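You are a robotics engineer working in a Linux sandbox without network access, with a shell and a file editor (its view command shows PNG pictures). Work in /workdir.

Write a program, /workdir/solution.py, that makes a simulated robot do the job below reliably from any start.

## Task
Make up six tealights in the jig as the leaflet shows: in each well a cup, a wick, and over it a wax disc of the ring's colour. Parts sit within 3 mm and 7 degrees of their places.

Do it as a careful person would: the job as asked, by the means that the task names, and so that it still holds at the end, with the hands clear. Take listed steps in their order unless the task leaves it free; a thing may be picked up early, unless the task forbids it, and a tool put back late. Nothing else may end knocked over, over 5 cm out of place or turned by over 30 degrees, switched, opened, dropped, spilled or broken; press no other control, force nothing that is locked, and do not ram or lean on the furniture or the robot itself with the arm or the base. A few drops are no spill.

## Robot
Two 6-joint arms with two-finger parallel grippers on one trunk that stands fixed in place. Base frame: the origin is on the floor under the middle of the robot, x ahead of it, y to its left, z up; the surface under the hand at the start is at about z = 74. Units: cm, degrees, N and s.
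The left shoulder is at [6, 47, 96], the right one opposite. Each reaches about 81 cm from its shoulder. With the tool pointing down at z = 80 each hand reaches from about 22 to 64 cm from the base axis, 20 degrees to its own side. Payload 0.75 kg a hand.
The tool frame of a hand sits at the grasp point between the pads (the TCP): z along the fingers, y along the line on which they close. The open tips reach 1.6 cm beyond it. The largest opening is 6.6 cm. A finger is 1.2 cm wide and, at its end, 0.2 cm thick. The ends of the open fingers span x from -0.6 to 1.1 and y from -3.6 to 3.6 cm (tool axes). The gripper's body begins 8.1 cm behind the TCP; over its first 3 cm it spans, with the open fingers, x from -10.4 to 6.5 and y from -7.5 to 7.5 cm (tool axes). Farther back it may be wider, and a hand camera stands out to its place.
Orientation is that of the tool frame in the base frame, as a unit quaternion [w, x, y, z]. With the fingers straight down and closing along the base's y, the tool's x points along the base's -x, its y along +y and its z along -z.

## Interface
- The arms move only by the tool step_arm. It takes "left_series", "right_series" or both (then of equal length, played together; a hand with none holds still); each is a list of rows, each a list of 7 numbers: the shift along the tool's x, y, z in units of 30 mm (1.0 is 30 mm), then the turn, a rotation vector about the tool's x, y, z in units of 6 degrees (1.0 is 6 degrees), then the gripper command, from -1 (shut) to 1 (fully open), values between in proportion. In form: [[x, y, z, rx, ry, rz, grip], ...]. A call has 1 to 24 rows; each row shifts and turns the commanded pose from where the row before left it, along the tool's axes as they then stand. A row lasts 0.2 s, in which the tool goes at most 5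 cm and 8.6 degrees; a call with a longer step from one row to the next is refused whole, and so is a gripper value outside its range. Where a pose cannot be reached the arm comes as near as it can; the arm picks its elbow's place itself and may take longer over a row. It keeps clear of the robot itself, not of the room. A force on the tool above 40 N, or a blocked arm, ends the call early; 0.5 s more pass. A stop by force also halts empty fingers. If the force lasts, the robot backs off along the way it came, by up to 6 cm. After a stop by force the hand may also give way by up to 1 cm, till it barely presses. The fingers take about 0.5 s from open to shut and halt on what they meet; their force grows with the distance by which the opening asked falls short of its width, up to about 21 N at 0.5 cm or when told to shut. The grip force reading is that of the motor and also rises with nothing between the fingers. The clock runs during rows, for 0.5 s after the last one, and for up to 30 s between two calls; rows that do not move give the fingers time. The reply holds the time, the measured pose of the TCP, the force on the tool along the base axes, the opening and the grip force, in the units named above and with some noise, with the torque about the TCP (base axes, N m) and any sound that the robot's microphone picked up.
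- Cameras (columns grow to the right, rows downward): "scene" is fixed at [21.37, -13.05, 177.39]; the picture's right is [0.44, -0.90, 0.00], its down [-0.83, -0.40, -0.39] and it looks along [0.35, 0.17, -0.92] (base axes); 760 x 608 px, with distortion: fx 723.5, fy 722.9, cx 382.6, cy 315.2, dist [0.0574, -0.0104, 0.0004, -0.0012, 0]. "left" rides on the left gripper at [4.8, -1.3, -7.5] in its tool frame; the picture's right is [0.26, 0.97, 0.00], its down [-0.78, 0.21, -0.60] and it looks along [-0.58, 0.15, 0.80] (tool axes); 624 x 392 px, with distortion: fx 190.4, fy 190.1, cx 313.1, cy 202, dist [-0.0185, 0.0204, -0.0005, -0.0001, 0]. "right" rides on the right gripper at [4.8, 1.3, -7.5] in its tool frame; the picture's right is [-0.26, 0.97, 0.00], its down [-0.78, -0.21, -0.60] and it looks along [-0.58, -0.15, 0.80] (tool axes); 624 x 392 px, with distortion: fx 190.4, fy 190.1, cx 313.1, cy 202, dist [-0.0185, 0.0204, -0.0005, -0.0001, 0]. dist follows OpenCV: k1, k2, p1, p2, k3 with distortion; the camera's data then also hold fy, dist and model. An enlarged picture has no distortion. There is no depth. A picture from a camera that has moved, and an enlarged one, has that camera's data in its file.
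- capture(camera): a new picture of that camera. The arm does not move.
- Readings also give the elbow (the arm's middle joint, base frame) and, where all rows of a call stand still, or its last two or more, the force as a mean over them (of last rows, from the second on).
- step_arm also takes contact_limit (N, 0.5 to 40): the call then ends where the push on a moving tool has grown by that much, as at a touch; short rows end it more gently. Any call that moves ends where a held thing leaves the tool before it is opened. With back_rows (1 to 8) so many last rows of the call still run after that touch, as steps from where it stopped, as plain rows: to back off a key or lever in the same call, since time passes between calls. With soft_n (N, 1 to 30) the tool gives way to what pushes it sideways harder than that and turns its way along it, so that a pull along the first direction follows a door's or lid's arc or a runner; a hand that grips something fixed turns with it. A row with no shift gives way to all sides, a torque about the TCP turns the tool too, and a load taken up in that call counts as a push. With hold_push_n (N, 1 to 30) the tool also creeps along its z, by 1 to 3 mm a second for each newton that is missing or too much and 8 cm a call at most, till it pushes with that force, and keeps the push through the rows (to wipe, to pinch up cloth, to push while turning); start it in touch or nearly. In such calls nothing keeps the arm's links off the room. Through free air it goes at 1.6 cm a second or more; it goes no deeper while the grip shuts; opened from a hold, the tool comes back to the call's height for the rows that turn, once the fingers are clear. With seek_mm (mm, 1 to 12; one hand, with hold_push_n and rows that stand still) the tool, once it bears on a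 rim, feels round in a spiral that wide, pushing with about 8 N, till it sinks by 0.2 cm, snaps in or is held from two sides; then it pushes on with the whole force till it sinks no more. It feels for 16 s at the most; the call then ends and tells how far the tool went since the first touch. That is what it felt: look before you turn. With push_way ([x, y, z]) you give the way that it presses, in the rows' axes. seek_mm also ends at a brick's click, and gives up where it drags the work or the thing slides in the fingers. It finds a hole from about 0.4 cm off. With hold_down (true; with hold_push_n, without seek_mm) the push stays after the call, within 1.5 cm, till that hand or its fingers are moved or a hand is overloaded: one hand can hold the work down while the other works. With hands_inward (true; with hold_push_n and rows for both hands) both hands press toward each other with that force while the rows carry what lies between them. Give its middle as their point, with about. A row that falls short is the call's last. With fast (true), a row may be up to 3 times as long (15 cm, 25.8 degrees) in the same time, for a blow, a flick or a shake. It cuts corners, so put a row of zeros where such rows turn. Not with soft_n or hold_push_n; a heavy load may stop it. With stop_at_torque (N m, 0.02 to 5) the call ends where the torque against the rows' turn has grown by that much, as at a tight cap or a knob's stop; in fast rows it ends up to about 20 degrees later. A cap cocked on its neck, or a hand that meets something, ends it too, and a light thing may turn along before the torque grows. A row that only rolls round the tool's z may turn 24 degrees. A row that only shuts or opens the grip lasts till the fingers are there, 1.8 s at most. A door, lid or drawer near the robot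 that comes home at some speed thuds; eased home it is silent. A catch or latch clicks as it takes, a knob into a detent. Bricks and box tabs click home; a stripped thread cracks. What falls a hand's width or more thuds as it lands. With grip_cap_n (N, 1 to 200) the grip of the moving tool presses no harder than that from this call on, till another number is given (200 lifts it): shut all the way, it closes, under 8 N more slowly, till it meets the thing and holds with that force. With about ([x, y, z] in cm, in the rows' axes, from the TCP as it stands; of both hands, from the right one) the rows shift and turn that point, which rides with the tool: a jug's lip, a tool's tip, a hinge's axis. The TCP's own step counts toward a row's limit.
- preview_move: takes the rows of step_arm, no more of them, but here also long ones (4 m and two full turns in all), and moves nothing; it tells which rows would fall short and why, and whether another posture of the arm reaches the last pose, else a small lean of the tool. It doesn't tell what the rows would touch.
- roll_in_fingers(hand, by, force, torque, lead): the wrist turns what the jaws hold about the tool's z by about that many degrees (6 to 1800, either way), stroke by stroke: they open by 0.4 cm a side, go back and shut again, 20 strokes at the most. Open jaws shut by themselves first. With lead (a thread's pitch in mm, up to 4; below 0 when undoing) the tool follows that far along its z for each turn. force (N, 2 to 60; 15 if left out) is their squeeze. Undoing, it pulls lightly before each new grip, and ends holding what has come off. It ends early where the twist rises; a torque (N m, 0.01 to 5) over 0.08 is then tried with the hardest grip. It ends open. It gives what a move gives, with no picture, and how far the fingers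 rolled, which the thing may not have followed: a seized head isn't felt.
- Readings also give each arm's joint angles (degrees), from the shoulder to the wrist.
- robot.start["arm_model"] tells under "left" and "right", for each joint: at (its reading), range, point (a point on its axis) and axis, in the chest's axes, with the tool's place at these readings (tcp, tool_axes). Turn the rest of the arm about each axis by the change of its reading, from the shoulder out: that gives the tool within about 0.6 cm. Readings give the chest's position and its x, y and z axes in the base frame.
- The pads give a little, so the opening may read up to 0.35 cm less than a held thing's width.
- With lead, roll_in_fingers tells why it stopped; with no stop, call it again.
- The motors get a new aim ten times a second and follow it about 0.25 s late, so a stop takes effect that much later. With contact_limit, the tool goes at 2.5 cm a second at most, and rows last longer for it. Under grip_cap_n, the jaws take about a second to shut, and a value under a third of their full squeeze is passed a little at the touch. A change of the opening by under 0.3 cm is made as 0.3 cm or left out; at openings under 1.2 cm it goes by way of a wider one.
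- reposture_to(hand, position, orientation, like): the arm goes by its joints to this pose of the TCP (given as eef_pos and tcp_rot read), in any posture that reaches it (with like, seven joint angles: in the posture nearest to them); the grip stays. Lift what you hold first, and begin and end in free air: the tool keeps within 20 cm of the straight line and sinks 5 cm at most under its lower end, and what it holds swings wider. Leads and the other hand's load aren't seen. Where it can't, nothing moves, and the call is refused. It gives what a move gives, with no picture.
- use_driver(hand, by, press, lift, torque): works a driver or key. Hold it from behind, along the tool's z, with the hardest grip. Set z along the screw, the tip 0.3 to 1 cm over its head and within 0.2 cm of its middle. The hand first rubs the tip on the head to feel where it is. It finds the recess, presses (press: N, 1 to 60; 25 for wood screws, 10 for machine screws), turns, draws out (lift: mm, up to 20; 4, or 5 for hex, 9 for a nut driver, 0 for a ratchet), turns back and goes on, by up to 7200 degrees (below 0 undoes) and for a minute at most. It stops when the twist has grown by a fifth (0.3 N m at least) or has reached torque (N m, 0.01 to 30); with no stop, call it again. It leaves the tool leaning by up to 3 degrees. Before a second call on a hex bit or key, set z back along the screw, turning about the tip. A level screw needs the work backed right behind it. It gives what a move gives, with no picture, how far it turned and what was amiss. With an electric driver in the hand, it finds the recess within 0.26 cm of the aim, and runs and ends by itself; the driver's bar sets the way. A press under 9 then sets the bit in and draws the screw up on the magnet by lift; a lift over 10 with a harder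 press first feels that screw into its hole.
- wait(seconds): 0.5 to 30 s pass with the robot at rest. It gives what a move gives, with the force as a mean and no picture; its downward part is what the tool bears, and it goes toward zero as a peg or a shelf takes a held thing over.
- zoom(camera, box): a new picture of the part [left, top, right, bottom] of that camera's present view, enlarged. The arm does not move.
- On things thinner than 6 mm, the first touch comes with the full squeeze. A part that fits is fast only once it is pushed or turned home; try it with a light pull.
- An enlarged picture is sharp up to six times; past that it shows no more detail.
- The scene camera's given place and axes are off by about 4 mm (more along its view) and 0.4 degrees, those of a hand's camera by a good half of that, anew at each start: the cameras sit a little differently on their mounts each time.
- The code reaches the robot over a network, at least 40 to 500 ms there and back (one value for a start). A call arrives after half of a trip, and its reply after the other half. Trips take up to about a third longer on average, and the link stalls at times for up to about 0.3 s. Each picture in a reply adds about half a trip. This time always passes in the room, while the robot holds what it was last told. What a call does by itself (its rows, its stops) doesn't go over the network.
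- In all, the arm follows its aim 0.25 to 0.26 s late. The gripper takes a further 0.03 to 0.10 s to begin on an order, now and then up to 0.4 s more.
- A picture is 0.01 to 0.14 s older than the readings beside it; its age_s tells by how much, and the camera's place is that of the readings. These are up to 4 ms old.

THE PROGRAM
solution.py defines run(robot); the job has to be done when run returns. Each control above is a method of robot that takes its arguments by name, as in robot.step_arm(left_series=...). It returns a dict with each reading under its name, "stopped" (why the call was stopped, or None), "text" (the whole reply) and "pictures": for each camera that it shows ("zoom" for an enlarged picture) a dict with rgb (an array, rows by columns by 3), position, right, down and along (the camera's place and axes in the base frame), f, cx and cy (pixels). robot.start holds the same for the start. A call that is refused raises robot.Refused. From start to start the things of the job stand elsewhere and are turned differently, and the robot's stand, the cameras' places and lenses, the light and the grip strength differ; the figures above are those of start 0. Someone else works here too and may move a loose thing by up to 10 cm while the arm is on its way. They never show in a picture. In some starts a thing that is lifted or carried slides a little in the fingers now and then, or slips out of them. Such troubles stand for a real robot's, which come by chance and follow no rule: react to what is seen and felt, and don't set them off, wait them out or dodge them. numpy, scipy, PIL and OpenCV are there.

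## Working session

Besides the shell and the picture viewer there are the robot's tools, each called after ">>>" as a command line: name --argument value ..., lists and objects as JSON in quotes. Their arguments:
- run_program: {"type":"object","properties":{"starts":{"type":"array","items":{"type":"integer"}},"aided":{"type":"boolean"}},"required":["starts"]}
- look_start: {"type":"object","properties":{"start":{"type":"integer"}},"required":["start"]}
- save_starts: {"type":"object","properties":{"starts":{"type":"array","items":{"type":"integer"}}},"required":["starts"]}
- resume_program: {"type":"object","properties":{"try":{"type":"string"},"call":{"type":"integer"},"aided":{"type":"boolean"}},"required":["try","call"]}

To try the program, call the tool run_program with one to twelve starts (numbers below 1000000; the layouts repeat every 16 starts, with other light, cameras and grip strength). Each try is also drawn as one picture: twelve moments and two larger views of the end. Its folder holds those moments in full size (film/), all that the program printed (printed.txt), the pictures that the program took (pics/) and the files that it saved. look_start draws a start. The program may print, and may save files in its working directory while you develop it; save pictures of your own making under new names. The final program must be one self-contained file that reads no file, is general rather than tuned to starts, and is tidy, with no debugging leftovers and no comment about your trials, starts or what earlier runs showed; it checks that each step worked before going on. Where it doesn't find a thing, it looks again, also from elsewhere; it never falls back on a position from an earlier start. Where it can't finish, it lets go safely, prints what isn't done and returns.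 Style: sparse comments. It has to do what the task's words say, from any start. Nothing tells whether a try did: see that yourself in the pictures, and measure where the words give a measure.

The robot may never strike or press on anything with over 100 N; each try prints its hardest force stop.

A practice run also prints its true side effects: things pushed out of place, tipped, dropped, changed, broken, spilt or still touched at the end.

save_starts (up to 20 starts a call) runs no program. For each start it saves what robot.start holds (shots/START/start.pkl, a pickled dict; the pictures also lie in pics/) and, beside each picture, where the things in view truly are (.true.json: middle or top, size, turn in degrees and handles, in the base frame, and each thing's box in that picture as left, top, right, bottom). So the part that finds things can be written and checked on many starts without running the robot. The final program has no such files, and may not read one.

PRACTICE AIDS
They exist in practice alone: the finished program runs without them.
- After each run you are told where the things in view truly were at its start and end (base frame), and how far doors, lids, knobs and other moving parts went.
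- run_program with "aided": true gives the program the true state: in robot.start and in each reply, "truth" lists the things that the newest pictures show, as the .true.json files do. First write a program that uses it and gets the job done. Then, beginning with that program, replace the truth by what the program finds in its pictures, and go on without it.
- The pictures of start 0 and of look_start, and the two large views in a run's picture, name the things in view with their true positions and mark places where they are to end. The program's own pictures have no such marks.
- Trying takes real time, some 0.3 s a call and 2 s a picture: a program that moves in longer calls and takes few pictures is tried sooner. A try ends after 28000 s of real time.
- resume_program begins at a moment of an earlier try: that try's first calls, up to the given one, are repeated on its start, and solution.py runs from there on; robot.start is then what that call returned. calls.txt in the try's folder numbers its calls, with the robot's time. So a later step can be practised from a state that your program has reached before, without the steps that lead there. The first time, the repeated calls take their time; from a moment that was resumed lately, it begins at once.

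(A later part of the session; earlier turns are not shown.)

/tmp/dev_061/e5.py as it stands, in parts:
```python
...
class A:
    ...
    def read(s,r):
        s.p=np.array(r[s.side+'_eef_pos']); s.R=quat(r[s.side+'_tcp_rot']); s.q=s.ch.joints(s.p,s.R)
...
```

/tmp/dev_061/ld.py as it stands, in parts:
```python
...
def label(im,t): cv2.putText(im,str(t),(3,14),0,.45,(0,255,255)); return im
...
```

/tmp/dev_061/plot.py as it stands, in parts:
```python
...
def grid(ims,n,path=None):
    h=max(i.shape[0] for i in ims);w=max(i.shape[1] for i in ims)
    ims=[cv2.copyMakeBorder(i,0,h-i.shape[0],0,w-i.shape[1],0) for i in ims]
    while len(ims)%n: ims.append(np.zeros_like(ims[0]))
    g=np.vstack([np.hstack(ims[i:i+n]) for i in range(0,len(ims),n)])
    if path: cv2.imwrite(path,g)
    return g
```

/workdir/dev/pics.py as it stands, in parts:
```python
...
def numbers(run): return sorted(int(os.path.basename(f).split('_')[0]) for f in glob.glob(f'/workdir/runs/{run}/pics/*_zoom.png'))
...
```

```bash
cd /workdir && cat dev/p6_job.py; cat dev/p2_arm.py
```

```text
# ---------------------------------------------------------------- the job

class Lost(Exception):
    """A thing is not where it was expected, or cannot be handled there."""


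class Bench:
    """What is known of the work place, and the ways of looking at it."""
    HOVER = TABLE + 7.2

    def __init__(self, robot):
        self.arms, self.busy = [Arm(robot, side) for side in ('left', 'right')], None
        self.scene, self.jig, self.table = Scene(robot), Jig(), None
        self.loose, self.doubted, self.colours, self.searched_in_vain = [], [], [], []
        self.white = {}  # the redness of cream to the camera of each arm, and (under None) to the scene camera
        self.stacks, self.visits, self.latest = [{} for _ in Jig.WELLS], [], None

    @property
    def placed(self):
        return [part.carried(self.jig.p, self.jig.R) for stack in self.stacks for part in stack.values()]

    def use(self, arm):
        if self.busy not in (None, arm):
            self.busy.park()
        self.busy = arm

    def nearest_arm(self, p):
        return min(self.arms, key=lambda arm: norm(p - arm.chain.shoulder))

    def lookout(self, arm, target, height):
        """The handiest pose at that height over the target in which the tool points at it, or as near it as can be."""
        for shortfall in range(0, 20, 2):
            aim = target + shortfall * unit((arm.chain.shoulder - target) * [1, 1, 0])
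            R = leans(arm, aim)
            p = aim + R[..., 2] * height / R[:, 2:, 2]
            cost = strain(arm, p, R) + 10 * np.maximum(1 - self.table.room(p, R, [OPEN]), 0)
            if cost.min() < 20:
                return p[cost.argmin()], R[cost.argmin()]
        raise Lost('a place is out of reach')

    def fit_jig(self, view, p, R, extra=(), **options):
        for part in [part.carried(p, R) for stack in self.stacks for part in stack.values()] + list(extra):
            view = view.without(part.surface(), 0.1)
        return self.jig.fit([view], p, R, **options)

    def find_jig(self):
        """Find the jig with the scene camera, which the first sight of it also sets level."""
        self.use(None)
        middle, first = np.array([46, 0, TABLE]), self.jig.p is None
        view = self.scene.look(cube(middle, np.array([28, 30, 0])))
        p, R, _ = self.jig.search(view, middle, 22, rad(np.arange(-90, 90, 1.5)) + (0 if first else self.jig.yaw))
        view = self.scene.look(cube(p, np.array([11, 11, 0])))
        p, R, quality = self.fit_jig(view, p, R)
        if quality < 0.25:
            raise Lost('the jig is not in sight')
        if first:
            rings = ring_redness(view, p, R)
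            self.white[None] = np.median(rings)
            self.colours = [colour_name(ring - self.white[None]) for ring in rings]
            p, R = self.scene.level(p, R, Jig.TOP)
        self.jig.place(np.r_[p[:2], Jig.TOP], R)

    def sight_jig(self, arm, reach, twist):
        """The jig's pose as the hand camera sees it, and that view."""
        view = arm.look(self.jig.bounds(1 + reach / 2))
        p, R, spans = self.jig.p, self.jig.R, (0.4, 0.25, 0.12, 0.06, 0.04)
        if reach:
            p, R, _ = self.jig.search(view, p, reach, self.jig.yaw + rad(np.arange(-twist, twist + 1)))
            spans = (0.8, 0.6) + spans
        p, R, quality = self.fit_jig(view, p, R, spans=spans)
        return (p, R, view) if quality > 0.3 else None

    def calibrate(self, arm, count):
        """Fit the arm's model to views of the jig from postures that differ widely."""
        self.use(arm)
        self.beware()
        arm.sightings, arm.opening, rings = [], OPEN, []
        R = (leans(arm, self.jig.p, 36)[:, None] @ about(2, rad([-90, -45, 0, 45, 90]))).reshape(-1, 3, 3)
        p = self.jig.p - 10 * R[..., 2]
        cost = np.where(self.table.room(p, R, [OPEN]) > 3, strain(arm, p, R), np.inf)
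        q, k = arm.solve(p, R) * [2, 2, 2, 1, 1, 0.5], cost.argmin()
        novelty = np.where(cost < cost[k] + 0.25 * count, np.inf, 0)
        for _ in range(2 * count):
            arm.travel(p[k], R[k])
            sight = self.sight_jig(arm, 4 if len(arm.sightings) < 3 else 2, 8)
            if sight:
                place, axes, view = sight
                spin = self.jig.R @ axes.T
                arm.sightings.append((arm.q, self.jig.p + spin @ (view.position - place), spin @ view.axes))
                arm.calibrate()
                rings.append(ring_redness(view, place, axes))
                self.white[arm] = np.median(rings)
            if len(arm.sightings) == count:
                return
            novelty = np.minimum(novelty, norm(q - q[k], axis=1))
            k = novelty.argmax()
        raise Lost('the hand camera does not find the jig')

    def sift(self, view, centre, reach, axes):
        """The parts that a view shows near the centre. Upright ones are sought apart: many lines pass for a wick."""
        found = []
        for shape in axes:
            guesses = match(shape, axes[shape][:1], [view], centre, reach, int(0.7 * reach)) \
                + match(shape, axes[shape][1:], [view], centre, reach, int((2.5 if shape is WICK else 1.5) * reach))
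            for guess in guesses:
                part = self.table.rest(guess, view.position)
                if guess.score < (0.4 if shape is WICK else 0.15) or not self.table.may_hold(part.p):
                    continue
                part = self.table.rest(refine(part, [view], stiffness=(4, 4, 400, 30, 30, 30)), view.position)
                if part.score > 0.35 and self.credible(part, view):
                    found.append(self.coloured(part, view))
        return found

    def credible(self, part, view):
        in_well = self.well_under(part) is not None
        return plausible(part, view, self.table.on_mat(part), in_well) and not self.bare_well(part, view)

    def bare_well(self, part, view):
        """Whether what has the outline of a cup is an empty well, with a floor no brighter than the jig's top."""
        well, out = self.well_under(part), heading(np.arange(32) * np.pi / 16)
        if part.shape is not CUP or well is None:
            return False
        floor = view.colour(self.jig.wells[well] - Jig.DEPTH * UP + np.reshape([0.4, 0.8, 1.2], (3, 1, 1)) * out)
        top = view.colour(self.jig.wells[well] + 3 * out[None])
        return np.percentile(floor[..., 1], 90) + 5 < 1.5 * (np.median(top[..., 1]) + 5)

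    def well_under(self, part):
        distance = norm((self.jig.wells - part.middle)[:, :2], axis=1)
        return distance.argmin() if distance.min() < 2.6 else None

    def coloured(self, part, view):
        if part.shape is DISC:
            return replace(part, colour=colour_name(redness(face(part, view)) - self.white[self.busy]))
        return part

    def adopt(self, found):
        """Keep the likeliest sightings, as many of each kind as are still to be placed."""
        found = [replace(part, score=part.score - 0.15 * self.doubts(part.middle))
                 for part in found if not self.accounted(part)]
        found, self.loose = distinct([part for part in found if part.score > 0.22] + self.loose), []
        for part in found:
            kin = [other for other in self.loose if (other.shape, other.colour) == (part.shape, part.colour)]
            if len(kin) < len(self.wells_for(part)):
                self.loose.append(part)

    def doubts(self, p):
        """How often something has gone wrong at this point."""
        return sum(norm(p - spot) < 1.5 for spot in self.doubted)

    def accounted(self, part):
        """Whether a sighting is only that of something already placed, or of the well itself."""
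        well = self.well_under(part)
        if well is None:
            return False
        if part.shape is WICK and part.tilt > 12:
            return part.score < 0.5
        return part.shape in self.stacks[well] or part.score < 0.55 or (
            part.shape is DISC and (DISC, well) not in self.visits and part.middle[2] < Jig.TOP + 0.5)

    def lacking(self, shape):
        return [well for well, stack in enumerate(self.stacks) if shape not in stack]

    def wells_for(self, part):
        return [well for well in self.lacking(part.shape) if part.colour in ('', self.colours[well])]

    def missing(self, shape):
        """Whether fewer parts of this kind are surely in sight than are still to be placed."""
        return sum(part.shape is shape and part.score > 0.45 for part in self.loose) < len(self.lacking(shape))

    def survey(self):
        """Find the jig and, if any is unaccounted for, the parts."""
        self.find_jig()
        if self.table is None:
            self.table = Table(self.scene.look(cube(np.array([52, 0, TABLE]), np.array([24, 56, 0]))), self.jig)
        if any(map(self.missing, SHAPES)):
            centres = [np.array([x, y, TABLE + 1.5]) for x, y in product((31, 48, 65), np.arange(-42.5, 45, 17))]
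            self.adopt([part for centre in centres for part in
                        self.sift(self.scene.look(cube(centre, np.array([11, 11, 1.5]))), centre, 12.5, USUAL)])

    def wanted(self, shape):
        """Each loose part of this kind with each well that it could go into."""
        return [(part, well) for part in self.loose if part.shape is shape for well in self.wells_for(part)]

    def search(self, shape):
        """Go over the table with the hand cameras, from where a part was last handled, till none is missing."""
        spots = [np.array([x, y, TABLE + 1.5]) for x, y in product(range(24, 75, 10), range(-50, 51, 10))]
        spots = sorted([*self.jig.wells, *filter(self.table.may_hold, spots)], key=lambda p: norm(p - self.latest))
        axes = {shape: np.vstack([RESTING[shape], LEANING[shape]])}
        self.beware()
        for centre in [part.middle for part in self.loose if part.shape is shape and part.score <= 0.45] + spots:
            arm = self.nearest_arm(centre + [0, 15 * np.sign(self.latest[1]), 0])
            self.use(arm)
            arm.opening = OPEN
            arm.travel(*self.lookout(arm, centre, 11), 86)
            found = self.sift(arm.look(cube(centre, np.array([9, 9, 1]))), centre, 7.5, axes)
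            self.adopt([part for part in found if part.score - self.table.oddness(part) > 0.5])
            if self.wanted(shape) and not self.missing(shape):
                return
        self.searched_in_vain.append(shape)
        self.table.scope += 6
        raise Lost(f'a {shape.name} is not in sight')

    def identify(self, part, views):
        """The part's pose as the views show it, near where it was."""
        shape, well, spans = part.shape, self.well_under(part), (0.2, 0.15, 0.1, 0.06)
        in_cup = well is not None and CUP in self.stacks[well] and shape is WICK
        fits = [refine(replace(part, in_cup=in_cup), views, spans)]
        for axes, count, gives in ((RESTING[shape], 3, (1e6, 10)), (LEANING[shape], 6, (10,))):
            guesses = match(shape, axes, views, part.middle, 2.5, count, in_cup)
            if count == 3:
                guesses += [self.table.rest(match(shape, axes, [view], part.middle, 2.5, 1, in_cup)[0], view.position)
                            for view in views]
            guesses += [guess.flipped() for guess in guesses if shape is DISC]
            fits += [refine(guess, views, spans, (4, 4, 4, give, give, 10)) for guess, give in product(guesses, gives)]
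        fits = [fit for fit in fits if fit.score > 0.35 and self.table.hover(fit) > -0.5
                and any(self.credible(fit, view) for view in views)]
        if not fits:
            self.doubted.append(part.middle)
            raise Lost(f'no {shape.name} there')
        best = max(fits, key=lambda fit: self.merit(fit, views))
        return replace(best, colour=part.colour, score=max(best.score, 0.5))

    def merit(self, part, views):
        ends = np.mean([ends_show(part, view) for view in views]) if part.shape is WICK else 1
        return part.score - 0.3 * (1 - ends) - self.table.oddness(part)

    def look_twice(self, arm, part, p, R):
        """Views of a part past the open fingers, from two places to either side of the pose."""
        self.table.beware(self.table.heights(self.loose + self.placed + [part]))
        side = unit(R[:, 1] * [1, 1, 0])
        steps = np.array(list(product(np.arange(-7, 8), (-4, -2.5, -1, 0.5, 2), (0, 2))))
        places, turned = p + steps @ [side, np.cross(UP, side), UP], np.tile(R, (len(steps), 1, 1))
        seen = arm.sight.shows((np.vstack([part.surface()[::3], cube(part.middle, 1.3)]) - places[:, None]) @ R)
        cost = 10 * (1 - seen.mean(1)) + 0.02 * dot(steps, steps) + 0.2 * abs(steps[:, 1] + 1) \
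            + 5 * np.maximum(1 - self.table.room(places, turned, [OPEN]), 0) + 100 * ~arm.reaches(places, R)
        cost = cost + cost[:, None] + 0.6 * np.maximum(7 - abs(steps[:, 0] - steps[:, :1]), 0)
        arm.opening, views = OPEN, []
        for place in sorted(places[list(np.unravel_index(cost.argmin(), cost.shape))], key=lambda a: -norm(a - p)):
            self.go(arm, place, R)
            views.append(arm.look(cube(part.middle, 3.2)))
        return views

    def go(self, arm, p, R):
        """Move on at hovering height, or higher for a long way or a turn."""
        here, turned = arm.pose()
        arm.travel(p, R, self.HOVER + 3 * (norm(here - p) > 10 or norm(rotvec(R @ turned.T)) > 0.3))

    def seat(self, shape, well):
        """The part as it is to sit in the well: a wick or disc goes by the cup."""
        centre = self.stacks[well][CUP].p if CUP in self.stacks[well] else Jig.WELLS[well]
        return Part(shape, np.r_[centre[:2], shape.seat - Jig.DEPTH], np.eye(3)).carried(self.jig.p, self.jig.R)

    def in_seat(self, seat, views):
        """The best fit of a part in this seat or, for a disc, cocked in the cup over it."""
        spans = (0.2, 0.14, 0.09, 0.06)
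        if seat.shape is not DISC:
            stiffness = (4, 4, 1e3 if seat.shape is WICK else 4, 10, 10, 10)
            return refine(replace(seat, in_cup=seat.shape is WICK), views, spans, stiffness)
        level = [refine(replace(seat, p=seat.p - 0.05 * UP + shift), views, spans, (4, 4, 4, 1e5, 1e5, 10))
                 for shift in np.vstack([0 * UP, 0.12 * cone((90, 4))])]
        cocked = [refine(guess, views, spans)
                  for guess in match(DISC, cone((0, 1), (10, 8), (22, 12)), views, seat.middle + 0.6 * UP, 1, 4)]
        return max(level + [fit for fit in cocked if fit.middle[2] > seat.middle[2] + 0.25], key=lambda fit: fit.score)

    def next_well(self, part):
        """The well under the part, if such a part is the next to go into it."""
        well = self.well_under(part)
        return well if well in self.wells_for(part) and len(self.stacks[well]) == SHAPES.index(part.shape) else None

    def claim(self, part, views):
        """Count the part as placed if the views show it seated in the well under it."""
        shape, well = part.shape, self.next_well(part)
        if well is None:
            return False
        seat = self.seat(shape, well)
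        fit = replace(self.in_seat(seat, views), colour=part.colour)
        offset = fit.middle - seat.middle
        if fit.score < (0.25 if shape is WICK else 0.45) or all(self.bare_well(fit, view) for view in views):
            return False
        if shape is DISC and not any(self.credible(fit, view) for view in views):
            return False
        if fit.tilt > 5 or abs(offset[2]) > 0.22 or norm(offset[:2]) > (0.35 if shape is DISC else 0.22):
            return False
        self.stacks[well][shape] = fit.relative(self.jig.p, self.jig.R)
        return True

    def audit(self):
        """Strike out the tealights that the scene camera does not show."""
        self.find_jig()
        view = self.scene.look(self.jig.bounds(1))
        for stack, colour in zip(self.stacks, self.colours):
            disc = stack[DISC].carried(self.jig.p, self.jig.R) if DISC in stack else None
            if disc and not (self.coloured(disc, view).colour == colour and plausible(disc, view, False, False)):
                del stack[DISC]

    def beware(self, well=None, shift=0.0, others=()):
        """Set the obstacles for the hand, but for the wick of that well."""
        placed = [part.carried(self.jig.p, self.jig.R) for k, stack in enumerate(self.stacks)
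                  for part in stack.values() if k != well or part.shape is CUP]
        self.table.beware(self.table.heights([*self.loose, *placed, *others]) + shift)


# ---------------------------------------------------------------- arms

# Cross-sections of a finger in the tool frame, from its tip back.
FINGER = np.array([[[x, y, z] for x in xs for y in ys] for z, xs, ys in (
    (1.6, (-0.6, 0.75), (0, 0.25)), (-4, (-1.7, 1.9), (0.2, 2.8)), (-7, (-2.3, 3), (0.3, 3)))])
OPEN = 6.6


def past_fingers(view, p, R, width):
    for side, piece in product((-1, 1), (FINGER[:2], FINGER[1:])):
        view = view.without(p + (piece.reshape(-1, 3) + [0, width / 2, 0]) * [1, side, 1] @ R.T, 0.06)
    return replace(view, tool=(p, R))


class Stopped(Exception):
    """A move ended early."""


class Arm:
    """One arm, with a fitted model of where its hand truly is and of the friction in its joints."""

    PRIOR = np.r_[rad([2.5] * 6 + [0.1, 2, 2, 2, 2, 0.1]), [0.5] * 3, rad([0.3] * 3), [0.2] * 3, rad([0.3] * 3)]
    LAG = rad([[-0.17, -0.74, -0.1, -0.13, -0.3, -0.15], [0.17, 0.16, 0.56, 0.13, 0.15, 0.15]])
    LAG_PER_CM = rad([[0, 0.021, 0, 0.08, 0.04, 0], [0, 0.051, 0, 0.08, 0.04, 0]])

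    def __init__(self, robot, side):
        self.robot, self.side, self.outward = robot, side, 1 if side == 'left' else -1
        self.chain = Chain(robot.start['arm_model'][side], np.round(robot.start['chest position'], 1))
        self.fault, self.sightings = np.zeros(24), []
        self.extra_lag, self.way = np.zeros((2, 6)), np.zeros(6, int)
        self.read(robot.start)
        self.lose_step()
        self.opening, self.lens = OPEN, robot.start['pictures'][side]
        p, R = self.chain.pose(self.q)
        self.mount = R.T @ (self.lens['position'] - p), R.T @ camera_axes(self.lens)
        self.sight = past_fingers(View.of(self.lens, *self.mount), np.zeros(3), np.eye(3), OPEN)

    def read(self, reply):
        R = Rotation.from_quat(np.roll(reply[self.side + '_tcp_rot'], -1)).as_matrix()
        self.q = self.chain.joints(np.array(reply[self.side + '_eef_pos']), R)
        self.width, self.posture = reply[self.side + '_width'], list(reply[self.side + '_joint angles'])
        return reply

    def pose(self, q=None, fault=None):
        """The true pose of the tool: joint offsets, sag under the hand's weight and a shift of the base."""
        q, x = self.q if q is None else q, self.fault if fault is None else fault
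        p, R = self.chain.pose(q + x[:6] - x[6:12] * self.chain.levers(q, 13)[..., 2, :] / 30)
        base = turn(x[15:18])
        return (p - self.chain.shoulder) @ base.T + self.chain.shoulder + x[12:15], base @ R

    def camera(self, q=None, fault=None):
        x = self.fault if fault is None else fault
        p, R = self.pose(q, x)
        return p + R @ (self.mount[0] + x[18:21]), R @ turn(x[21:24]) @ self.mount[1]

    def solve(self, p, R):
        """The readings at which the tool truly has this pose."""
        q = goal = self.chain.joints(p, R)
        for _ in range(4):
            q = q + wrap(goal - self.chain.joints(*self.pose(q)))
        return q

    def reaches(self, points, R):
        return self.chain.margin(self.solve(points, np.tile(R, (len(points), 1, 1)))) > -2

    def within_reach(self, p, R):
        """The point, drawn toward the shoulder as far as it takes to reach it."""
        points = p + np.arange(20)[:, None] * unit((self.chain.shoulder - p) * [1, 1, 0])
        return points[np.argmax(self.reaches(points, R))]

    def calibrate(self):
        q, position, axes = (np.array(column) for column in zip(*self.sightings))

        def misfit(x):
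            p, R = self.camera(q, x)
            spin = rotvec(R @ np.swapaxes(axes, 1, 2))
            shift = p - position + np.cross(spin, 12 * axes[..., 2])
            return np.r_[shift.ravel() / 0.03, spin.ravel() / rad(0.08), x / self.PRIOR]

        self.fault = least_squares(misfit, self.fault, x_scale=self.PRIOR, loss='soft_l1', f_scale=2).x

    def look(self, points=None):
        """A hand-camera picture, enlarged on the given points."""
        box = frame(self.lens, *self.camera(), points)
        picture = self.robot.zoom(camera=self.side, box=box)['pictures']['zoom']
        R = camera_axes(picture) @ self.mount[1].T
        self.q = self.chain.joints(picture['position'] - R @ self.mount[0], R)
        return past_fingers(View.of(picture, *self.camera()), *self.pose(), self.width)

    def lag(self, q):
        """How far each joint trails its command, going down and going up."""
        return self.LAG + self.LAG_PER_CM * self.chain.levers(q, 13)[2] + self.extra_lag

    def lose_step(self):
        self.aim, self.command, self.sent, self.in_step = self.q, self.q, self.chain.pose(self.q), False

    def sync(self):
        """Make the robot's commanded pose equal to the one kept here. Only for free air."""
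        command = self.q + self.lag(self.q).mean(0)
        p, R = self.chain.pose(command)
        orientation = np.roll(Rotation.from_matrix(R).as_quat(), 1)
        try:
            self.read(self.robot.reposture_to(hand=self.side, position=p.tolist(), orientation=orientation.tolist(),
                                              like=self.posture))
        except self.robot.Refused:
            return
        self.aim, self.command, self.sent, self.in_step = self.q, command, (p, R), True

    def send(self, commands, **options):
        rows, (p, R) = [], self.sent
        for command in commands:
            there, turned = self.chain.pose(command)
            angle = max(norm(rotvec(R.T @ turned)), *abs(command - self.command))
            count = int(max(norm(there - p) / 4.6, deg(angle) / 8)) + 1
            for there, turned in zip(*self.chain.pose(np.linspace(self.command, command, count + 1)[1:])):
                shift, spin = np.round(R.T @ (there - p), 2), np.round(deg(rotvec(R.T @ turned)), 2)
                rows.append([*shift / 3, *spin / 6, self.opening / 3.3 - 1])
                p, R = p + R @ shift, R @ turn(rad(spin))
            self.command, self.sent = command, (p, R)
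        for batch in np.array_split(np.array(rows), (len(rows) + 23) // 24):
            reply = self.read(self.robot.step_arm(**{self.side + '_series': batch.tolist()}, **options))
            if reply['stopped'] or 'out of reach' in reply['text']:
                self.lose_step()
                raise Stopped(reply['stopped'] or f'the {self.side} hand fell short')

    def follow(self, path, learn=True, **options):
        """Run through joint readings, leading each moving joint by its friction."""
        commands, start = [], self.q
        for q in path:
            moving, lag = abs(q - self.aim) > 1e-5, self.lag(q)
            self.way = np.where(moving, q > self.aim, self.way)
            lead = np.where(moving, lag[self.way, range(6)], lag.mean(0))
            if not commands:
                commands.append(self.aim + 0.7 * lead + 0.3 * lag.mean(0))
            commands.append(q + lead)
            self.aim = q
        self.send(commands + commands[-1:], **options)
        if learn:
            moved = moving & ((self.q - start) * (2 * self.way - 1) > rad(0.5))
            self.extra_lag[self.way, range(6)] += 0.25 * moved * np.clip(self.aim - self.q, -0.008, 0.008)

    def move(self, points, R, step=2.0, **options):
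        """Go straight to each point in turn."""
        path, (p0, R0) = [], self.pose(self.aim)
        for p in np.reshape(points, (-1, 3)):
            spin = rotvec(R @ R0.T)
            share = eased(max(norm(p - p0) / step, deg(norm(spin)) / (2.5 * step)))
            path.extend(self.solve(p0 + share * (p - p0), turn(share * spin) @ R0))
            p0, R0 = p, R
        self.follow(path, **options)

    def raised(self, q, height):
        """The joint angles with the shoulder lifted till the TCP is at least that high."""
        for _ in range(2):
            lift = np.maximum(height - self.pose(q)[0][..., 2], 0) / self.chain.levers(q, 0)[..., 2, 1]
            q = q + lift[..., None] * np.eye(6)[1]
        return q

    def sweep(self, stops, step=3.5):
        """Turn the joints evenly from stop to stop, without letting the tool dip."""
        if not self.in_step:
            self.sync()
        path, start = [], self.aim
        for stop in stops:
            p, R = self.pose(np.linspace(start, stop, 20))
            length = norm(np.diff(p, axis=0), axis=1).sum()
            spin = deg(norm(rotvec(R[1:] @ np.swapaxes(R[:-1], 1, 2)), axis=1)).sum()
            share = eased(max(length / step, spin / (2 * step)))
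            q = self.raised(start + share * (stop - start), p[0, 2] + share[:, 0] * (p[-1, 2] - p[0, 2]))
            path.extend(self.raised(q, self.pose(q)[0][:, 2] + 2 * np.maximum(0.3 - self.chain.clearance(q), 0)))
            start = stop
        self.follow(path)

    def travel(self, p, R, height=84.0):
        """Rise to the height, swing round and come down on the pose."""
        ends = self.aim, self.solve(p, R)
        self.sweep([self.raised(q, height) for q in ends if self.pose(q)[0][2] < height - 0.3] + [ends[1]])

    def settle(self, p, sideways, upward, tries, point=np.zeros(3), keep_pressing=False):
        """Nudge the joints till a point of the tool is at p. The shoulder sticks badly on its way up."""
        tolerance, push = np.array([sideways, sideways, upward]), np.zeros((2, 6))
        masks = [np.r_[mask, 0] for mask in np.ndindex(2, 2, 2, 2, 2) if 0 < sum(mask) < 4]
        for attempt in range(tries + 1):
            tcp, R = self.pose()
            miss, self.aim = (p - tcp - R @ point) / tolerance, self.q
            last = attempt == tries or max(norm(miss[:2]), abs(miss[2])) < 1
            if attempt == tries and norm(miss * tolerance) > 0.15 and not keep_pressing:
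                self.send([self.q + self.lag(self.q).mean(0)])
            if norm(miss * tolerance) > (1.5 if not last else 0.6 if keep_pressing else 0.2 + norm(tolerance)):
                raise Stopped(f'the {self.side} hand is held up')
            if last:
                return
            J = self.chain.levers(self.q, -point[2]) / tolerance[:, None]
            steps = [np.clip(mask * np.linalg.lstsq(J * mask, miss, rcond=None)[0], -0.035, 0.035) for mask in masks]
            step = min(steps, key=lambda s: norm(J @ s - miss) + 0.25 * np.count_nonzero(s) + 1.5 * (s[1] > 0)
                       + 0.5 * deg(norm(s)))
            way, lag, self.aim = (step > 0).astype(int), self.lag(self.q), self.q + step
            self.send([self.aim + np.where(step, (lag + push)[way, range(6)], lag.mean(0))] * 2)
            short = (step != 0) * (self.aim - self.q)
            push[way, range(6)] += 0.6 * short + rad(0.04) * np.sign(step) * (short * step > 0.7 * step ** 2)
            push = np.clip(push, -0.012, 0.012)

    def arc(self, point):
        """How a point of the tool moves for each centimetre that the shoulder alone raises it."""
        lever = self.chain.levers(self.q, -point[2])[:, 1]
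        return lever / lever[2]

    def dip(self, point, height):
        """Lower a point of the tool to that height, if it will go. Joints that are left at rest add no scatter."""
        for attempt in range(4):
            p, R = self.pose()
            excess, self.aim = (p + R @ point)[2] - height, self.q
            if excess < 0.15 or attempt == 3:
                return excess < 0.15
            self.follow([self.q - excess / self.chain.levers(self.q, 0)[2, 1] * np.eye(6)[1]], learn=False)

    def fingers(self, opening, force=200):
        self.opening = opening
        self.send([self.command] * 2, grip_cap_n=force)

    def park(self):
        self.travel(*self.pose(self.chain.station(-self.outward * 66, 22, 98)), 88)
        self.sync()

    def come_round(self):
        """From far out to the side, fold in close to the base before swinging past the furniture there."""
        if self.outward * self.q[0] > rad(45):
            for bearing, radius, roll in ((90, 35, -90), (90, 11, -90), (0, 11, -90), (-20, 27, 0)):
                self.sweep([self.chain.station(self.outward * bearing, radius, 107, self.outward * roll)], 2.5)


def eased(count):
    """Shares of a way for about so many rows, slower at both ends."""
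    t = np.linspace(0, 1, int(count * 1.25) + 3)[1:, None]
    return t - 0.6 * np.sin(2 * np.pi * t) / (2 * np.pi)
```

```bash
cd /workdir && cat dev/e27.py dev/dbg.py dev/ld.py dev/pics.py /tmp/w3.py dev/ed.py dev/lg.sh; ls runs | tail -30
```

```text
ARM_MODEL={'left': {'at': [29.66, 7.66, 0.0, 92.62, -0.08, 80.49, 29.58], 'range': [[-175.0, 175.0], [-104.0, 70.0], [0.0, 0.0], [2.0, 178.0], [-175.0, 175.0], [-105.0, 126.0], [-175.0, 175.0]], 'point': [[6.0, 47.0, -4.8], [6.0, 47.0, 0.0], [6.0, 47.0, 0.0], [14.6, 42.1, 28.94], [31.7, 32.36, 25.37], [40.26, 27.5, 23.59], [40.14, 27.58, 13.11]], 'axis': [[0.0, 0.0, -1.0], [0.4948, 0.869, 0.0], [0.0, 0.0, 0.0], [0.4948, 0.869, 0.0], [-0.8551, 0.4869, 0.1784], [0.495, 0.8689, 0.0013], [0.011, -0.0078, 0.9999]], 'slides': [False, False, False, False, False, False, False], 'tcp': [40.04, 27.65, 3.61], 'tool_axes': [[-0.9999, 0.0007, 0.0102], [0.0007, 1.0, 0.0078], [-0.0102, 0.0078, -0.9999]]}, 'right': {'at': [61.95, 27.1, 0.0, 51.93, 0.01, 101.74, 61.88], 'range': [[-175.0, 175.0], [-104.0, 70.0], [0.0, 0.0], [2.0, 178.0], [-175.0, 175.0], [-105.0, 126.0], [-175.0, 175.0]], 'point': [[6.0, -47.0, -4.81], [6.0, -47.0, 0.0], [6.0, -47.0, 0.0], [14.92, -30.26, 23.99], [24.15, -12.93, 27.8], [28.77, -4.27, 29.7], [28.7, -4.39, 19.23]], 'axis': [[0.0, 0.0, 1.0], [-0.8825, 0.4702, 0.0], [0.0, 0.0, 0.0], [-0.8825, 0.4702, 0.0], [0.4616, 0.8664, 0.1902], [-0.8826, 0.4702, 0.0002], [-0.0065, -0.0118, -0.9999]], 'slides': [False, False, False, False, False, False, False], 'tcp': [28.65, -4.5, 9.73], 'tool_axes': [[-1.0, -0.0005, 0.0057], [-0.0006, 0.9999, -0.0118], [-0.0057, -0.0118, -0.9999]]}}
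class Again:
    def __init__(s,robot):
        s.r=robot; st=dict(robot.wait(seconds=0.5)); st['pictures']={c:robot.capture(camera=c)['pictures'][c] for c in ('scene','left','right')}
        st.setdefault('arm_model',ARM_MODEL); st.setdefault('chest position',[0,0,96]); s.start=st
    def __getattr__(s,n): return getattr(s.r,n)
def restock(job,counts):
    """counts: how many parts are in each well"""
    job.begin(); job.loose=[]
    for w,n in enumerate(counts):
        for shape in SHAPES[:n]: job.stacks[w][shape]=replace(job.seat(shape,w).relative(job.jig.p,job.jig.R),in_cup=shape is not CUP,score=0.6,colour=job.colours[w] if shape is DISC else '')
def run(robot):
  try:
    job=Job(Again(robot)); trace()
    restock(job,[2]*6); job.survey(); job.latest=job.jig.p
    th,sk=Job.thread,Job.sink
    TIPS=[[0.4,0],[0,0],[0,0.3],[0,0],[-0.3,0],[0,0],[0.2,0],[0,0],[0,0],[0,0],[0,0],[0,0]]
    RIMS=[[0.25,0],[-0.25,0],[0,0.25],[0.18,0.18],[-0.18,0.18],[0,0],[0,0],[0,0]]
    def off(R,ab): return ab[0]*unit(R[:,0]*[1,1,0])+ab[1]*unit(R[:,1]*[1,1,0])
    def thread(s,arm,tip,R):
        ab=TIPS.pop(0) if TIPS else [0,0]; say('TIP OFFSET',ab); return th(s,arm,tip+off(R,ab),R)
    def sink(s,arm,seat,R):
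        ab=RIMS.pop(0) if RIMS else [0,0]; say('RIM OFFSET',ab); return sk(s,arm,replace(seat,p=seat.p+off(R,ab)),R)
    Job.thread,Job.sink=thread,sink
    job.persist(job.advance, lambda: not job.lacking(DISC), 8)
    job.use(None)
    keep('end',v=job.scene.look(job.jig.bounds(1)))
    summary(job)
  finally: dump()


# ---- development only
import pickle, time, json
np.set_printoptions(precision=2, suppress=True, linewidth=200)
LOG = []; SENDS = []; QUIET = []
def pack(v):
    if isinstance(v, View): return ('view', cv2.imencode('.jpg', np.clip(v.image + .5, 0, 255).astype(np.uint8), [1, 97, cv2.IMWRITE_JPEG_SAMPLING_FACTOR, cv2.IMWRITE_JPEG_SAMPLING_FACTOR_444])[1], v.position, v.axes, v.f, v.centre, np.packbits(v.free))
    if isinstance(v, Part): return ('part', v.shape.name, v.p, v.R, v.score, v.colour, v.in_cup)
    if isinstance(v, list): return [pack(x) for x in v]
    return v
def keep(tag, **kw):
    LOG.append((tag, {k: pack(v) for k, v in kw.items()}))
def dump():
    keep('sends', s=tuple(SENDS))
    pickle.dump(LOG, open('log.pkl', 'wb'))
def say(*a):
    print('%4d %5.0f' % (len(LOG), NOW[0]), *[('%.2f' % x if isinstance(x, (float, np.floating)) else x) for x in a])
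NOW = [0, None]; LAST = [None, None]
def wrapm(cls, name, after):
    f = getattr(cls, name)
    def g(self, *a, **k):
        r = f(self, *a, **k); after(self, r, *a, **k); return r
    setattr(cls, name, g)
def _read(s, r, *a): NOW[0] = r.get('t', NOW[0]); NOW[1] = r
wrapm(Arm, 'read', _read)
wrapm(Arm, 'look', lambda s, v, *a: keep('look', v=v, side=s.side, tool=s.pose(), width=s.width, t=NOW[0]))
wrapm(Scene, 'look', lambda s, v, *a: keep('scene', v=v))
Part.__repr__ = lambda s: '<%s%s %s t%.0f@%.0f s%.2f>' % (s.colour[:1], s.shape.name, s.p, s.tilt, deg(np.arctan2(s.axis[1], s.axis[0])), s.score)
def truth(robot):
    return robot.capture(camera='scene').get('truth')
def trace():
    def ident(s, r, part, views, *a): say('  ident', r, 'hover %.2f' % s.table.hover(r)); keep('ident', part=r, prior=part, n=len(views))
    wrapm(Bench, 'identify', ident)
    fi = Job.inspect
    fl = locate
    def loc(held, views):
        LAST[1] = fl(held, views); return LAST[1]
    fr = refine
    def ref(*a, **k):
        LAST[0] = fr(*a, **k); return LAST[0]
    globals()['locate'], globals()['refine'] = loc, ref
    def insp(s, arm, *a):
        held = s.held; LAST[1] = None
        try: fi(s, arm, *a)
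        finally:
            if LAST[1]: told(arm, held, LAST[1])
    def told(arm, held, r):
        say('  held', r.p, 'beta %.0f' % angle_between(r.axis, -UP), 'd', r.p - held.p, '%.1f deg' % angle_between(r.axis, held.axis), 's%.2f' % r.score, 'w', arm.width)
        keep('held', part=r.carried(*arm.pose()), prior=held.carried(*arm.pose()))
    Job.inspect = insp
    def cg(s, r, arm, part, *a):
        w = r[2]; r = r[:2]; h = part.relative(*r); say('  grasp', arm.side, 'DIA' if part.shape is WICK and w > 1 else 'FACE' if part.shape is WICK and abs(h.axis[1]) > .7 else '', 'tilt %.0f beta %.0f' % (angle_between(r[1][:, 2], -UP), angle_between(h.axis, -UP)), h.p, 'q', deg(arm.solve(*r)).round(), 'room', s.table.room(r[0][None], r[1][None], (w, w + SPARE)))
    wrapm(Job, 'choose_grasp', cg)
    def st(s, r, p, *a, point=np.zeros(3), **k):
        if QUIET: return
        t, R = s.pose(); say('    settle', (10 * (t + R @ point - p)).round(1), a, NOW[1][s.side + '_ft_force'])
    wrapm(Arm, 'settle', st)
    fc = Bench.claim
    wrapm(Bench, 'in_seat', lambda s, r, *a: LAST.__setitem__(0, r))
    def sd(s, part, views):
        well = s.well_under(part); LAST[0] = None; seat = well is not None and s.seat(part.shape, well); r = fc(s, part, views); fit = LAST[0]
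        if fit:
            say('SEATED' if r else 'NOT SEATED', well, fit, 'off', fit.middle - seat.middle); keep('claim', part=fit, ok=r)
        return r
    Bench.claim = sd
    def sv(s, r):
        say('survey', s.jig.p, deg(s.jig.yaw), [int(sum(p.shape is h and p.score > .5 for p in s.loose)) for h in SHAPES], [len(s.lacking(h)) for h in SHAPES])
        keep('survey', loose=s.loose, jig=(s.jig.p, s.jig.R), colours=s.colours, white=s.white[None])
        if not any(t == 'table' for t, _ in LOG): keep('table', floor=s.table.floor.astype('f4'), fixed=s.table.fixed.astype('f4'))
    wrapm(Bench, 'survey', sv)
    fs = Arm.send
    def send(s, commands, **k):
        try: fs(s, commands, **k)
        except Stopped as e: say('STOPPED', e); raise
        finally: SENDS.append((len(LOG), s.side, len(commands), s.aim, s.command, s.q, s.lag(s.q), NOW[1][s.side + '_ft_force']))
    Arm.send = send
    wrapm(Job, 'unhook', lambda s, r, arm, *a: say('CENTRED', 'unhooked'))
    wrapm(Job, 'press_home', lambda s, r, arm, *a: say('CENTRED', 'pressed', SENDS[-2][-1]))
    fd = Arm.dip
    def dip(s, point, height):
        p, R = s.pose(); a = p + R @ point; arc = s.arc(point); n = len(SENDS); r = fd(s, point, height); p, R = s.pose(); b = p + R @ point
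        say('DIP' if r else 'STALL', len(SENDS) - n, (10 * (b - a - arc * (b - a)[2])).round(1), 'depth %.2f' % (height + 0.4 - b[2]), NOW[1][s.side + '_ft_force'])
        return r
    Arm.dip = dip
    fg = Job.gave_way
    def gw(s, arm):
        held = s.held; r = fg(s, arm); f = LAST[1]
        say('GAVE' if r else 'firm', 'd', f.middle - held.middle, '%.1f deg' % angle_between(f.axis, held.axis), 's%.2f' % f.score, 'w', arm.width)
        keep('gave', part=f.carried(*arm.pose()), prior=held.carried(*arm.pose()))
        return r
    Job.gave_way = gw
    def sa(s, r, arm): say('set aside')
    wrapm(Job, 'set_aside', sa)
    def stroked(s, r, arm, point, way, length, hooked):
        say('stroke', point, way[:2], length, hooked, 'from', s.jig.p, deg(s.jig.yaw))
    wrapm(Job, 'stroke', stroked)
    f = Bench.fit_jig
    def fj(s, view, p, R, extra=(), **k):
        r = f(s, view, p, R, extra, **k)
        if len(extra): say('  jig d', r[0] - p, '%.2f deg q%.2f' % (deg(rotvec(r[1] @ R.T)[2]), r[2]))
        return r
    Bench.fit_jig = fj
    def cal(s, r):
        q, position, axes = (np.array(c) for c in zip(*s.sightings)); p, R = s.camera(q); spin = rotvec(R @ np.swapaxes(axes, 1, 2))
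        shift = p - position + np.cross(spin, 12 * axes[..., 2])
        say('cal', s.side, len(q), deg(q[-1]).round(), 'rms mm %.2f deg %.2f' % (10 * shift.std(), deg(spin.std())))
    wrapm(Arm, 'calibrate', cal)

def summary(job):
    print(' ' * 1900)
    print('white', np.array(list(job.white.values())), 't %.0f' % NOW[0], 'placed', len(job.placed), 'events:', '; '.join(EVENTS).replace('NOT SEATED', 'NS').replace('set aside', 'SA')[:600])
EVENTS = []
_print = print
def print(*a):
    if len(a) == 1 and (isinstance(a[0], Exception) or str(a[0]).startswith('Not done')): EVENTS.append('%d %s' % (len(LOG), a[0]))
    if any(isinstance(x, str) and x in ('NOT SEATED', 'STOPPED', 'set aside', 'CENTRED', 'STALL', 'GAVE') for x in a): EVENTS.append('%d %s' % (len(LOG), ' '.join(map(str, a[1:3]))[:30]))
    _print(*a)
import pickle,sys,glob,time,numpy as np,cv2
sys.path.insert(0,'/workdir/dev')
from plot import *
import os
for f in sorted(glob.glob('/workdir/dev/p[0-9]_*.py')): exec(compile(open(f).read(),f,'exec'))
np.set_printoptions(precision=2,suppress=True,linewidth=220)
Part.__repr__ = lambda s: '<%s%s %s t%.0f@%.0f s%.2f>' % (s.colour[:1], s.shape.name, s.p, s.tilt, deg(np.arctan2(s.axis[1], s.axis[0])), s.score)
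def unpack(v):
    if isinstance(v,list): return [unpack(x) for x in v]
    if isinstance(v,tuple) and len(v) and isinstance(v[0],str):
        if v[0]=='part': return Part({'cup':CUP,'wick':WICK,'disc':DISC}[v[1]],*v[2:])
        if v[0]=='view':
            im=v[1] if v[1].ndim==3 else cv2.imdecode(v[1],1); sh=im.shape[:2]
            return View(im.astype(np.float32),*v[2:6],np.unpackbits(v[6])[:sh[0]*sh[1]].reshape(sh) if len(v)>6 else np.pad(np.ones(np.subtract(sh,6),np.uint8),3))
    return v
class Log:
    def __init__(s,run): s.L=pickle.load(open(glob.glob(f'/workdir/runs/{run}*/log.pkl')[0],'rb'))
    def __len__(s): return len(s.L)
    def __getitem__(s,i):
        d={k:unpack(v) for k,v in s.L[i][1].items()}
        if 'tool' in d: d['v'].tool=d['tool']
        return d
    def tags(s,t): return [i for i,x in enumerate(s.L) if x[0]==t]
load=Log
def bgr(v,g=0.7): return np.ascontiguousarray((255*(np.clip(v.image,0,255)/255)**g).astype(np.uint8)[...,::-1])
def dots(im,v,P,c=(0,0,255),r=1):
    for u in v.project(np.reshape(P,(-1,3))): cv2.circle(im,(int(round(u[0]*8)),int(round(u[1]*8))),r*8,c,-1,cv2.LINE_AA,3)
    return im
def label(im,t): cv2.putText(im,str(t),(3,14),0,.45,(0,255,255)); return im
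def show(L,items,path,n=4,half=2.8,scale=62,raw=False):
    """items: (look index, part index or Part or None)"""
    ims=[]
    for i,j in items:
        v=L[i]['v']; part=L[j]['part'] if isinstance(j,int) else j
        if isinstance(part,Part): pv=v.patch(part.middle,half,scale)
        else: pv=v.patch(part,half,scale)
        im=bgr(pv); im[pv.free==0]=(im[pv.free==0]*0.75).astype(np.uint8)
        if isinstance(part,Part) and not raw: dots(im,pv,part.shape.outline(part.p,part.R,pv)[0])
        ims.append(label(im,'%d %s'%(i,'%.2f'%agreement(part,[v]) if isinstance(part,Part) else '')))
    grid(ims,n,path)
def rh_map(items,rs,hs):
    """edge strength along circles (r,h) about the part's axis; items: (view, p, R)"""
    out=np.zeros((len(hs),len(rs))); ang=np.linspace(0,2*np.pi,90,endpoint=False)
    for v,p,R in items:
        o=heading(ang)@R.T; t=heading(ang+np.pi/2)@R.T
        for a,h in enumerate(hs):
            P=p+h*R[:,2]+rs[:,None,None]*o
            n=unit(np.cross(P-v.position,t))
            c=norm(v.colour(P+0.015*n)-v.colour(P-0.015*n),axis=-1); c=c/(c+20)
            out[a]+=(c*v.shows(P)).mean(1)
    return out/len(items)
def rh_show(M,rs,hs,k=4):
    im=cv2.resize((255*(M-M.min())/np.ptp(M)).astype(np.uint8),None,fx=k,fy=k,interpolation=cv2.INTER_CUBIC); im=cv2.cvtColor(im,8)[::-1].copy()
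    from scipy.ndimage import maximum_filter
    pk=np.argwhere((M==maximum_filter(M,9))&(M>M.min()+0.45*np.ptp(M)))
    for a,b in pk: cv2.putText(im,'%.2f,%.2f'%(rs[b],hs[a]),(max(0,b*k-70),max(10,im.shape[0]-a*k-6)),0,.4,(0,255,255))
    print([(round(rs[b],3),round(hs[a],2),round(M[a,b],2)) for a,b in pk])
    return im
def tile(L,i,c=None,part=None,half=2.4,scale=58,g=0.85):
    while L.L[i][0] not in ('look','scene','end'): i+=1
    v=L[i]['v']
    if c is None: c=part.middle if part else L[i]['tool'][0]+L[i]['tool'][1]@[0.1,0,2.6]
    pv=v.patch(np.array(c,float),half,scale); im=bgr(pv,g); im[pv.free==0]=(im[pv.free==0]*0.75).astype(np.uint8)
    if part: dots(im,pv,part.outline(part.p,part.R,pv)[0])
    return label(im,'%d %s'%(i,'%.2f'%agreement(part,[v]) if part else ''))
def bench(L,k=0):
    b=Bench.__new__(Bench); s=L[L.tags('survey')[k]]; t=L[L.tags('table')[0]]
    b.jig=Jig(); b.jig.p,b.jig.R=s['jig']; b.stacks=[{} for _ in range(6)]; b.doubted=[]; b.visits=[]; b.loose=[]; b.white={None:s['white']}; b.busy=None; b.colours=s['colours']
    T=Table.__new__(Table); T.jig=b.jig; T.scope=15; T.floor=t['floor'].astype(float).round(2); T.fixed=t['fixed'].astype(float).round(2); T.sure=cv2.erode(T.floor,np.ones((5,5))); b.table=T
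    T.points=np.dstack([T.CORNER+np.indices(T.CELLS).transpose(1,2,0)*T.PITCH,np.full(T.CELLS,T.MAT_TOP)]); T.off_mat=T.distances(T.floor==TABLE); T.near=T.far=T.fixed
    return b
def truth(start,name):
    import json
    return [t for t in json.load(open(f'/workdir/shots/{start%16}/pics/000_scene.true.json'))['things'] if name in t['name']]
exec(open('/workdir/dev/ld.py').read())
import json
def numbers(run): return sorted(int(os.path.basename(f).split('_')[0]) for f in glob.glob(f'/workdir/runs/{run}/pics/*_zoom.png'))
def pic(run,n):
    f=glob.glob(f'/workdir/runs/{run}/pics/{n:03d}_zoom.png')[0]; d=json.load(open(f[:-3]+'json')); d['rgb']=cv2.imread(f)[...,::-1]; return d
def thumb(run,n,w=300):
    im=cv2.imread(f'/workdir/runs/{run}/pics/{n:03d}_zoom.png'); h=im.shape[0]; x=(im.shape[1]-h)//2
    return label(cv2.resize((255*(im[:,x:x+h]/255)**.8).astype(np.uint8),(w,w),interpolation=cv2.INTER_AREA),n)
def by_call(run): return dict(zip([int(l.split()[0]) for l in open(f'/workdir/runs/{run}/calls.txt') if 'zoom' in l],numbers(run)))
exec(open('/workdir/dev/ld.py').read())
L=load(sys.argv[1]); ims=[]
def sw(a,b): return deg(np.arctan2(np.cross(b.axis,a.axis)[1],a.axis@b.axis))
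for i in L.tags('gave'):
    v=L[i-1]['v']; T=v.tool; prior=L[i]['prior'].relative(*T); vr=v.relative(*T)
    a=locate(prior,[vr]); b=locate(replace(prior,in_cup=True),[vr])
    print(i-1,'%5.1f'%sw(a,prior),a.middle-prior.middle,'| %5.1f'%sw(b,prior),b.middle-prior.middle,'%.2f %.2f'%(a.score,b.score))
    ims.append(tile(L,i-1,part=b.carried(*T),half=2.2,scale=68))
grid(ims[:24],6,'/tmp/a.png')
import glob
def _f(f): return glob.glob('/workdir/dev/'+f+'*')[0] if not f.endswith('.py') else '/workdir/dev/'+f
def sub(f, a, b):
    f=_f(f); s=open(f).read(); assert s.count(a)==1,(f,a,s.count(a)); open(f,'w').write(s.replace(a,b))
def cut(f, a, b, new):
    f=_f(f); s=open(f).read(); i=s.index(a); j=s.index(b,i) if b else len(s); open(f,'w').write(s[:i]+new+s[j:])
#!/bin/sh
# lg.sh run from to
awk -v a=$2 -v b=$3 '{ if ($1 ~ /^[0-9]+$/) n=$1; if (n>=a && n<=b) print }' /workdir/runs/$1/printed.txt | grep -v "^  *$\|^t [0-9]" | sed 's/   */ /g' | cut -c1-150
056_start63
057_start50
058_start64
058_start65
058_start66
058_start70
058_start71
058_start72
058_start74
058_start75
058_start76
058_start77
058_start78
058_start79
059_start77
060_start77
061_start80
061_start81
061_start82
061_start84
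061_start85
061_start86
061_start87
061_start88
061_start89
061_start90
061_start91
061_start93
062_start82
063_start82
```

```bash
cd /workdir && cat > /tmp/ends.py <<'E'
exec(open('/workdir/dev/pics.py').read())
runs=sorted(os.path.basename(d) for d in glob.glob('/workdir/runs/%s_*'%sys.argv[1]))
ims=[]
for r in runs:
    n=numbers(r)[-1]
    im=cv2.imread(f'/workdir/runs/{r}/pics/{n:03d}_zoom.png')
    im=cv2.resize(im,(480,int(480*im.shape[0]/im.shape[1])),interpolation=cv2.INTER_AREA)
    ims.append(label(im,r))
grid(ims,4,'/tmp/a.png')
E
python3 /tmp/ends.py 061; ls runs/061_start80 | head -20
```

```text
calls.txt
film
film.png
pics
printed.txt
solution.py
```

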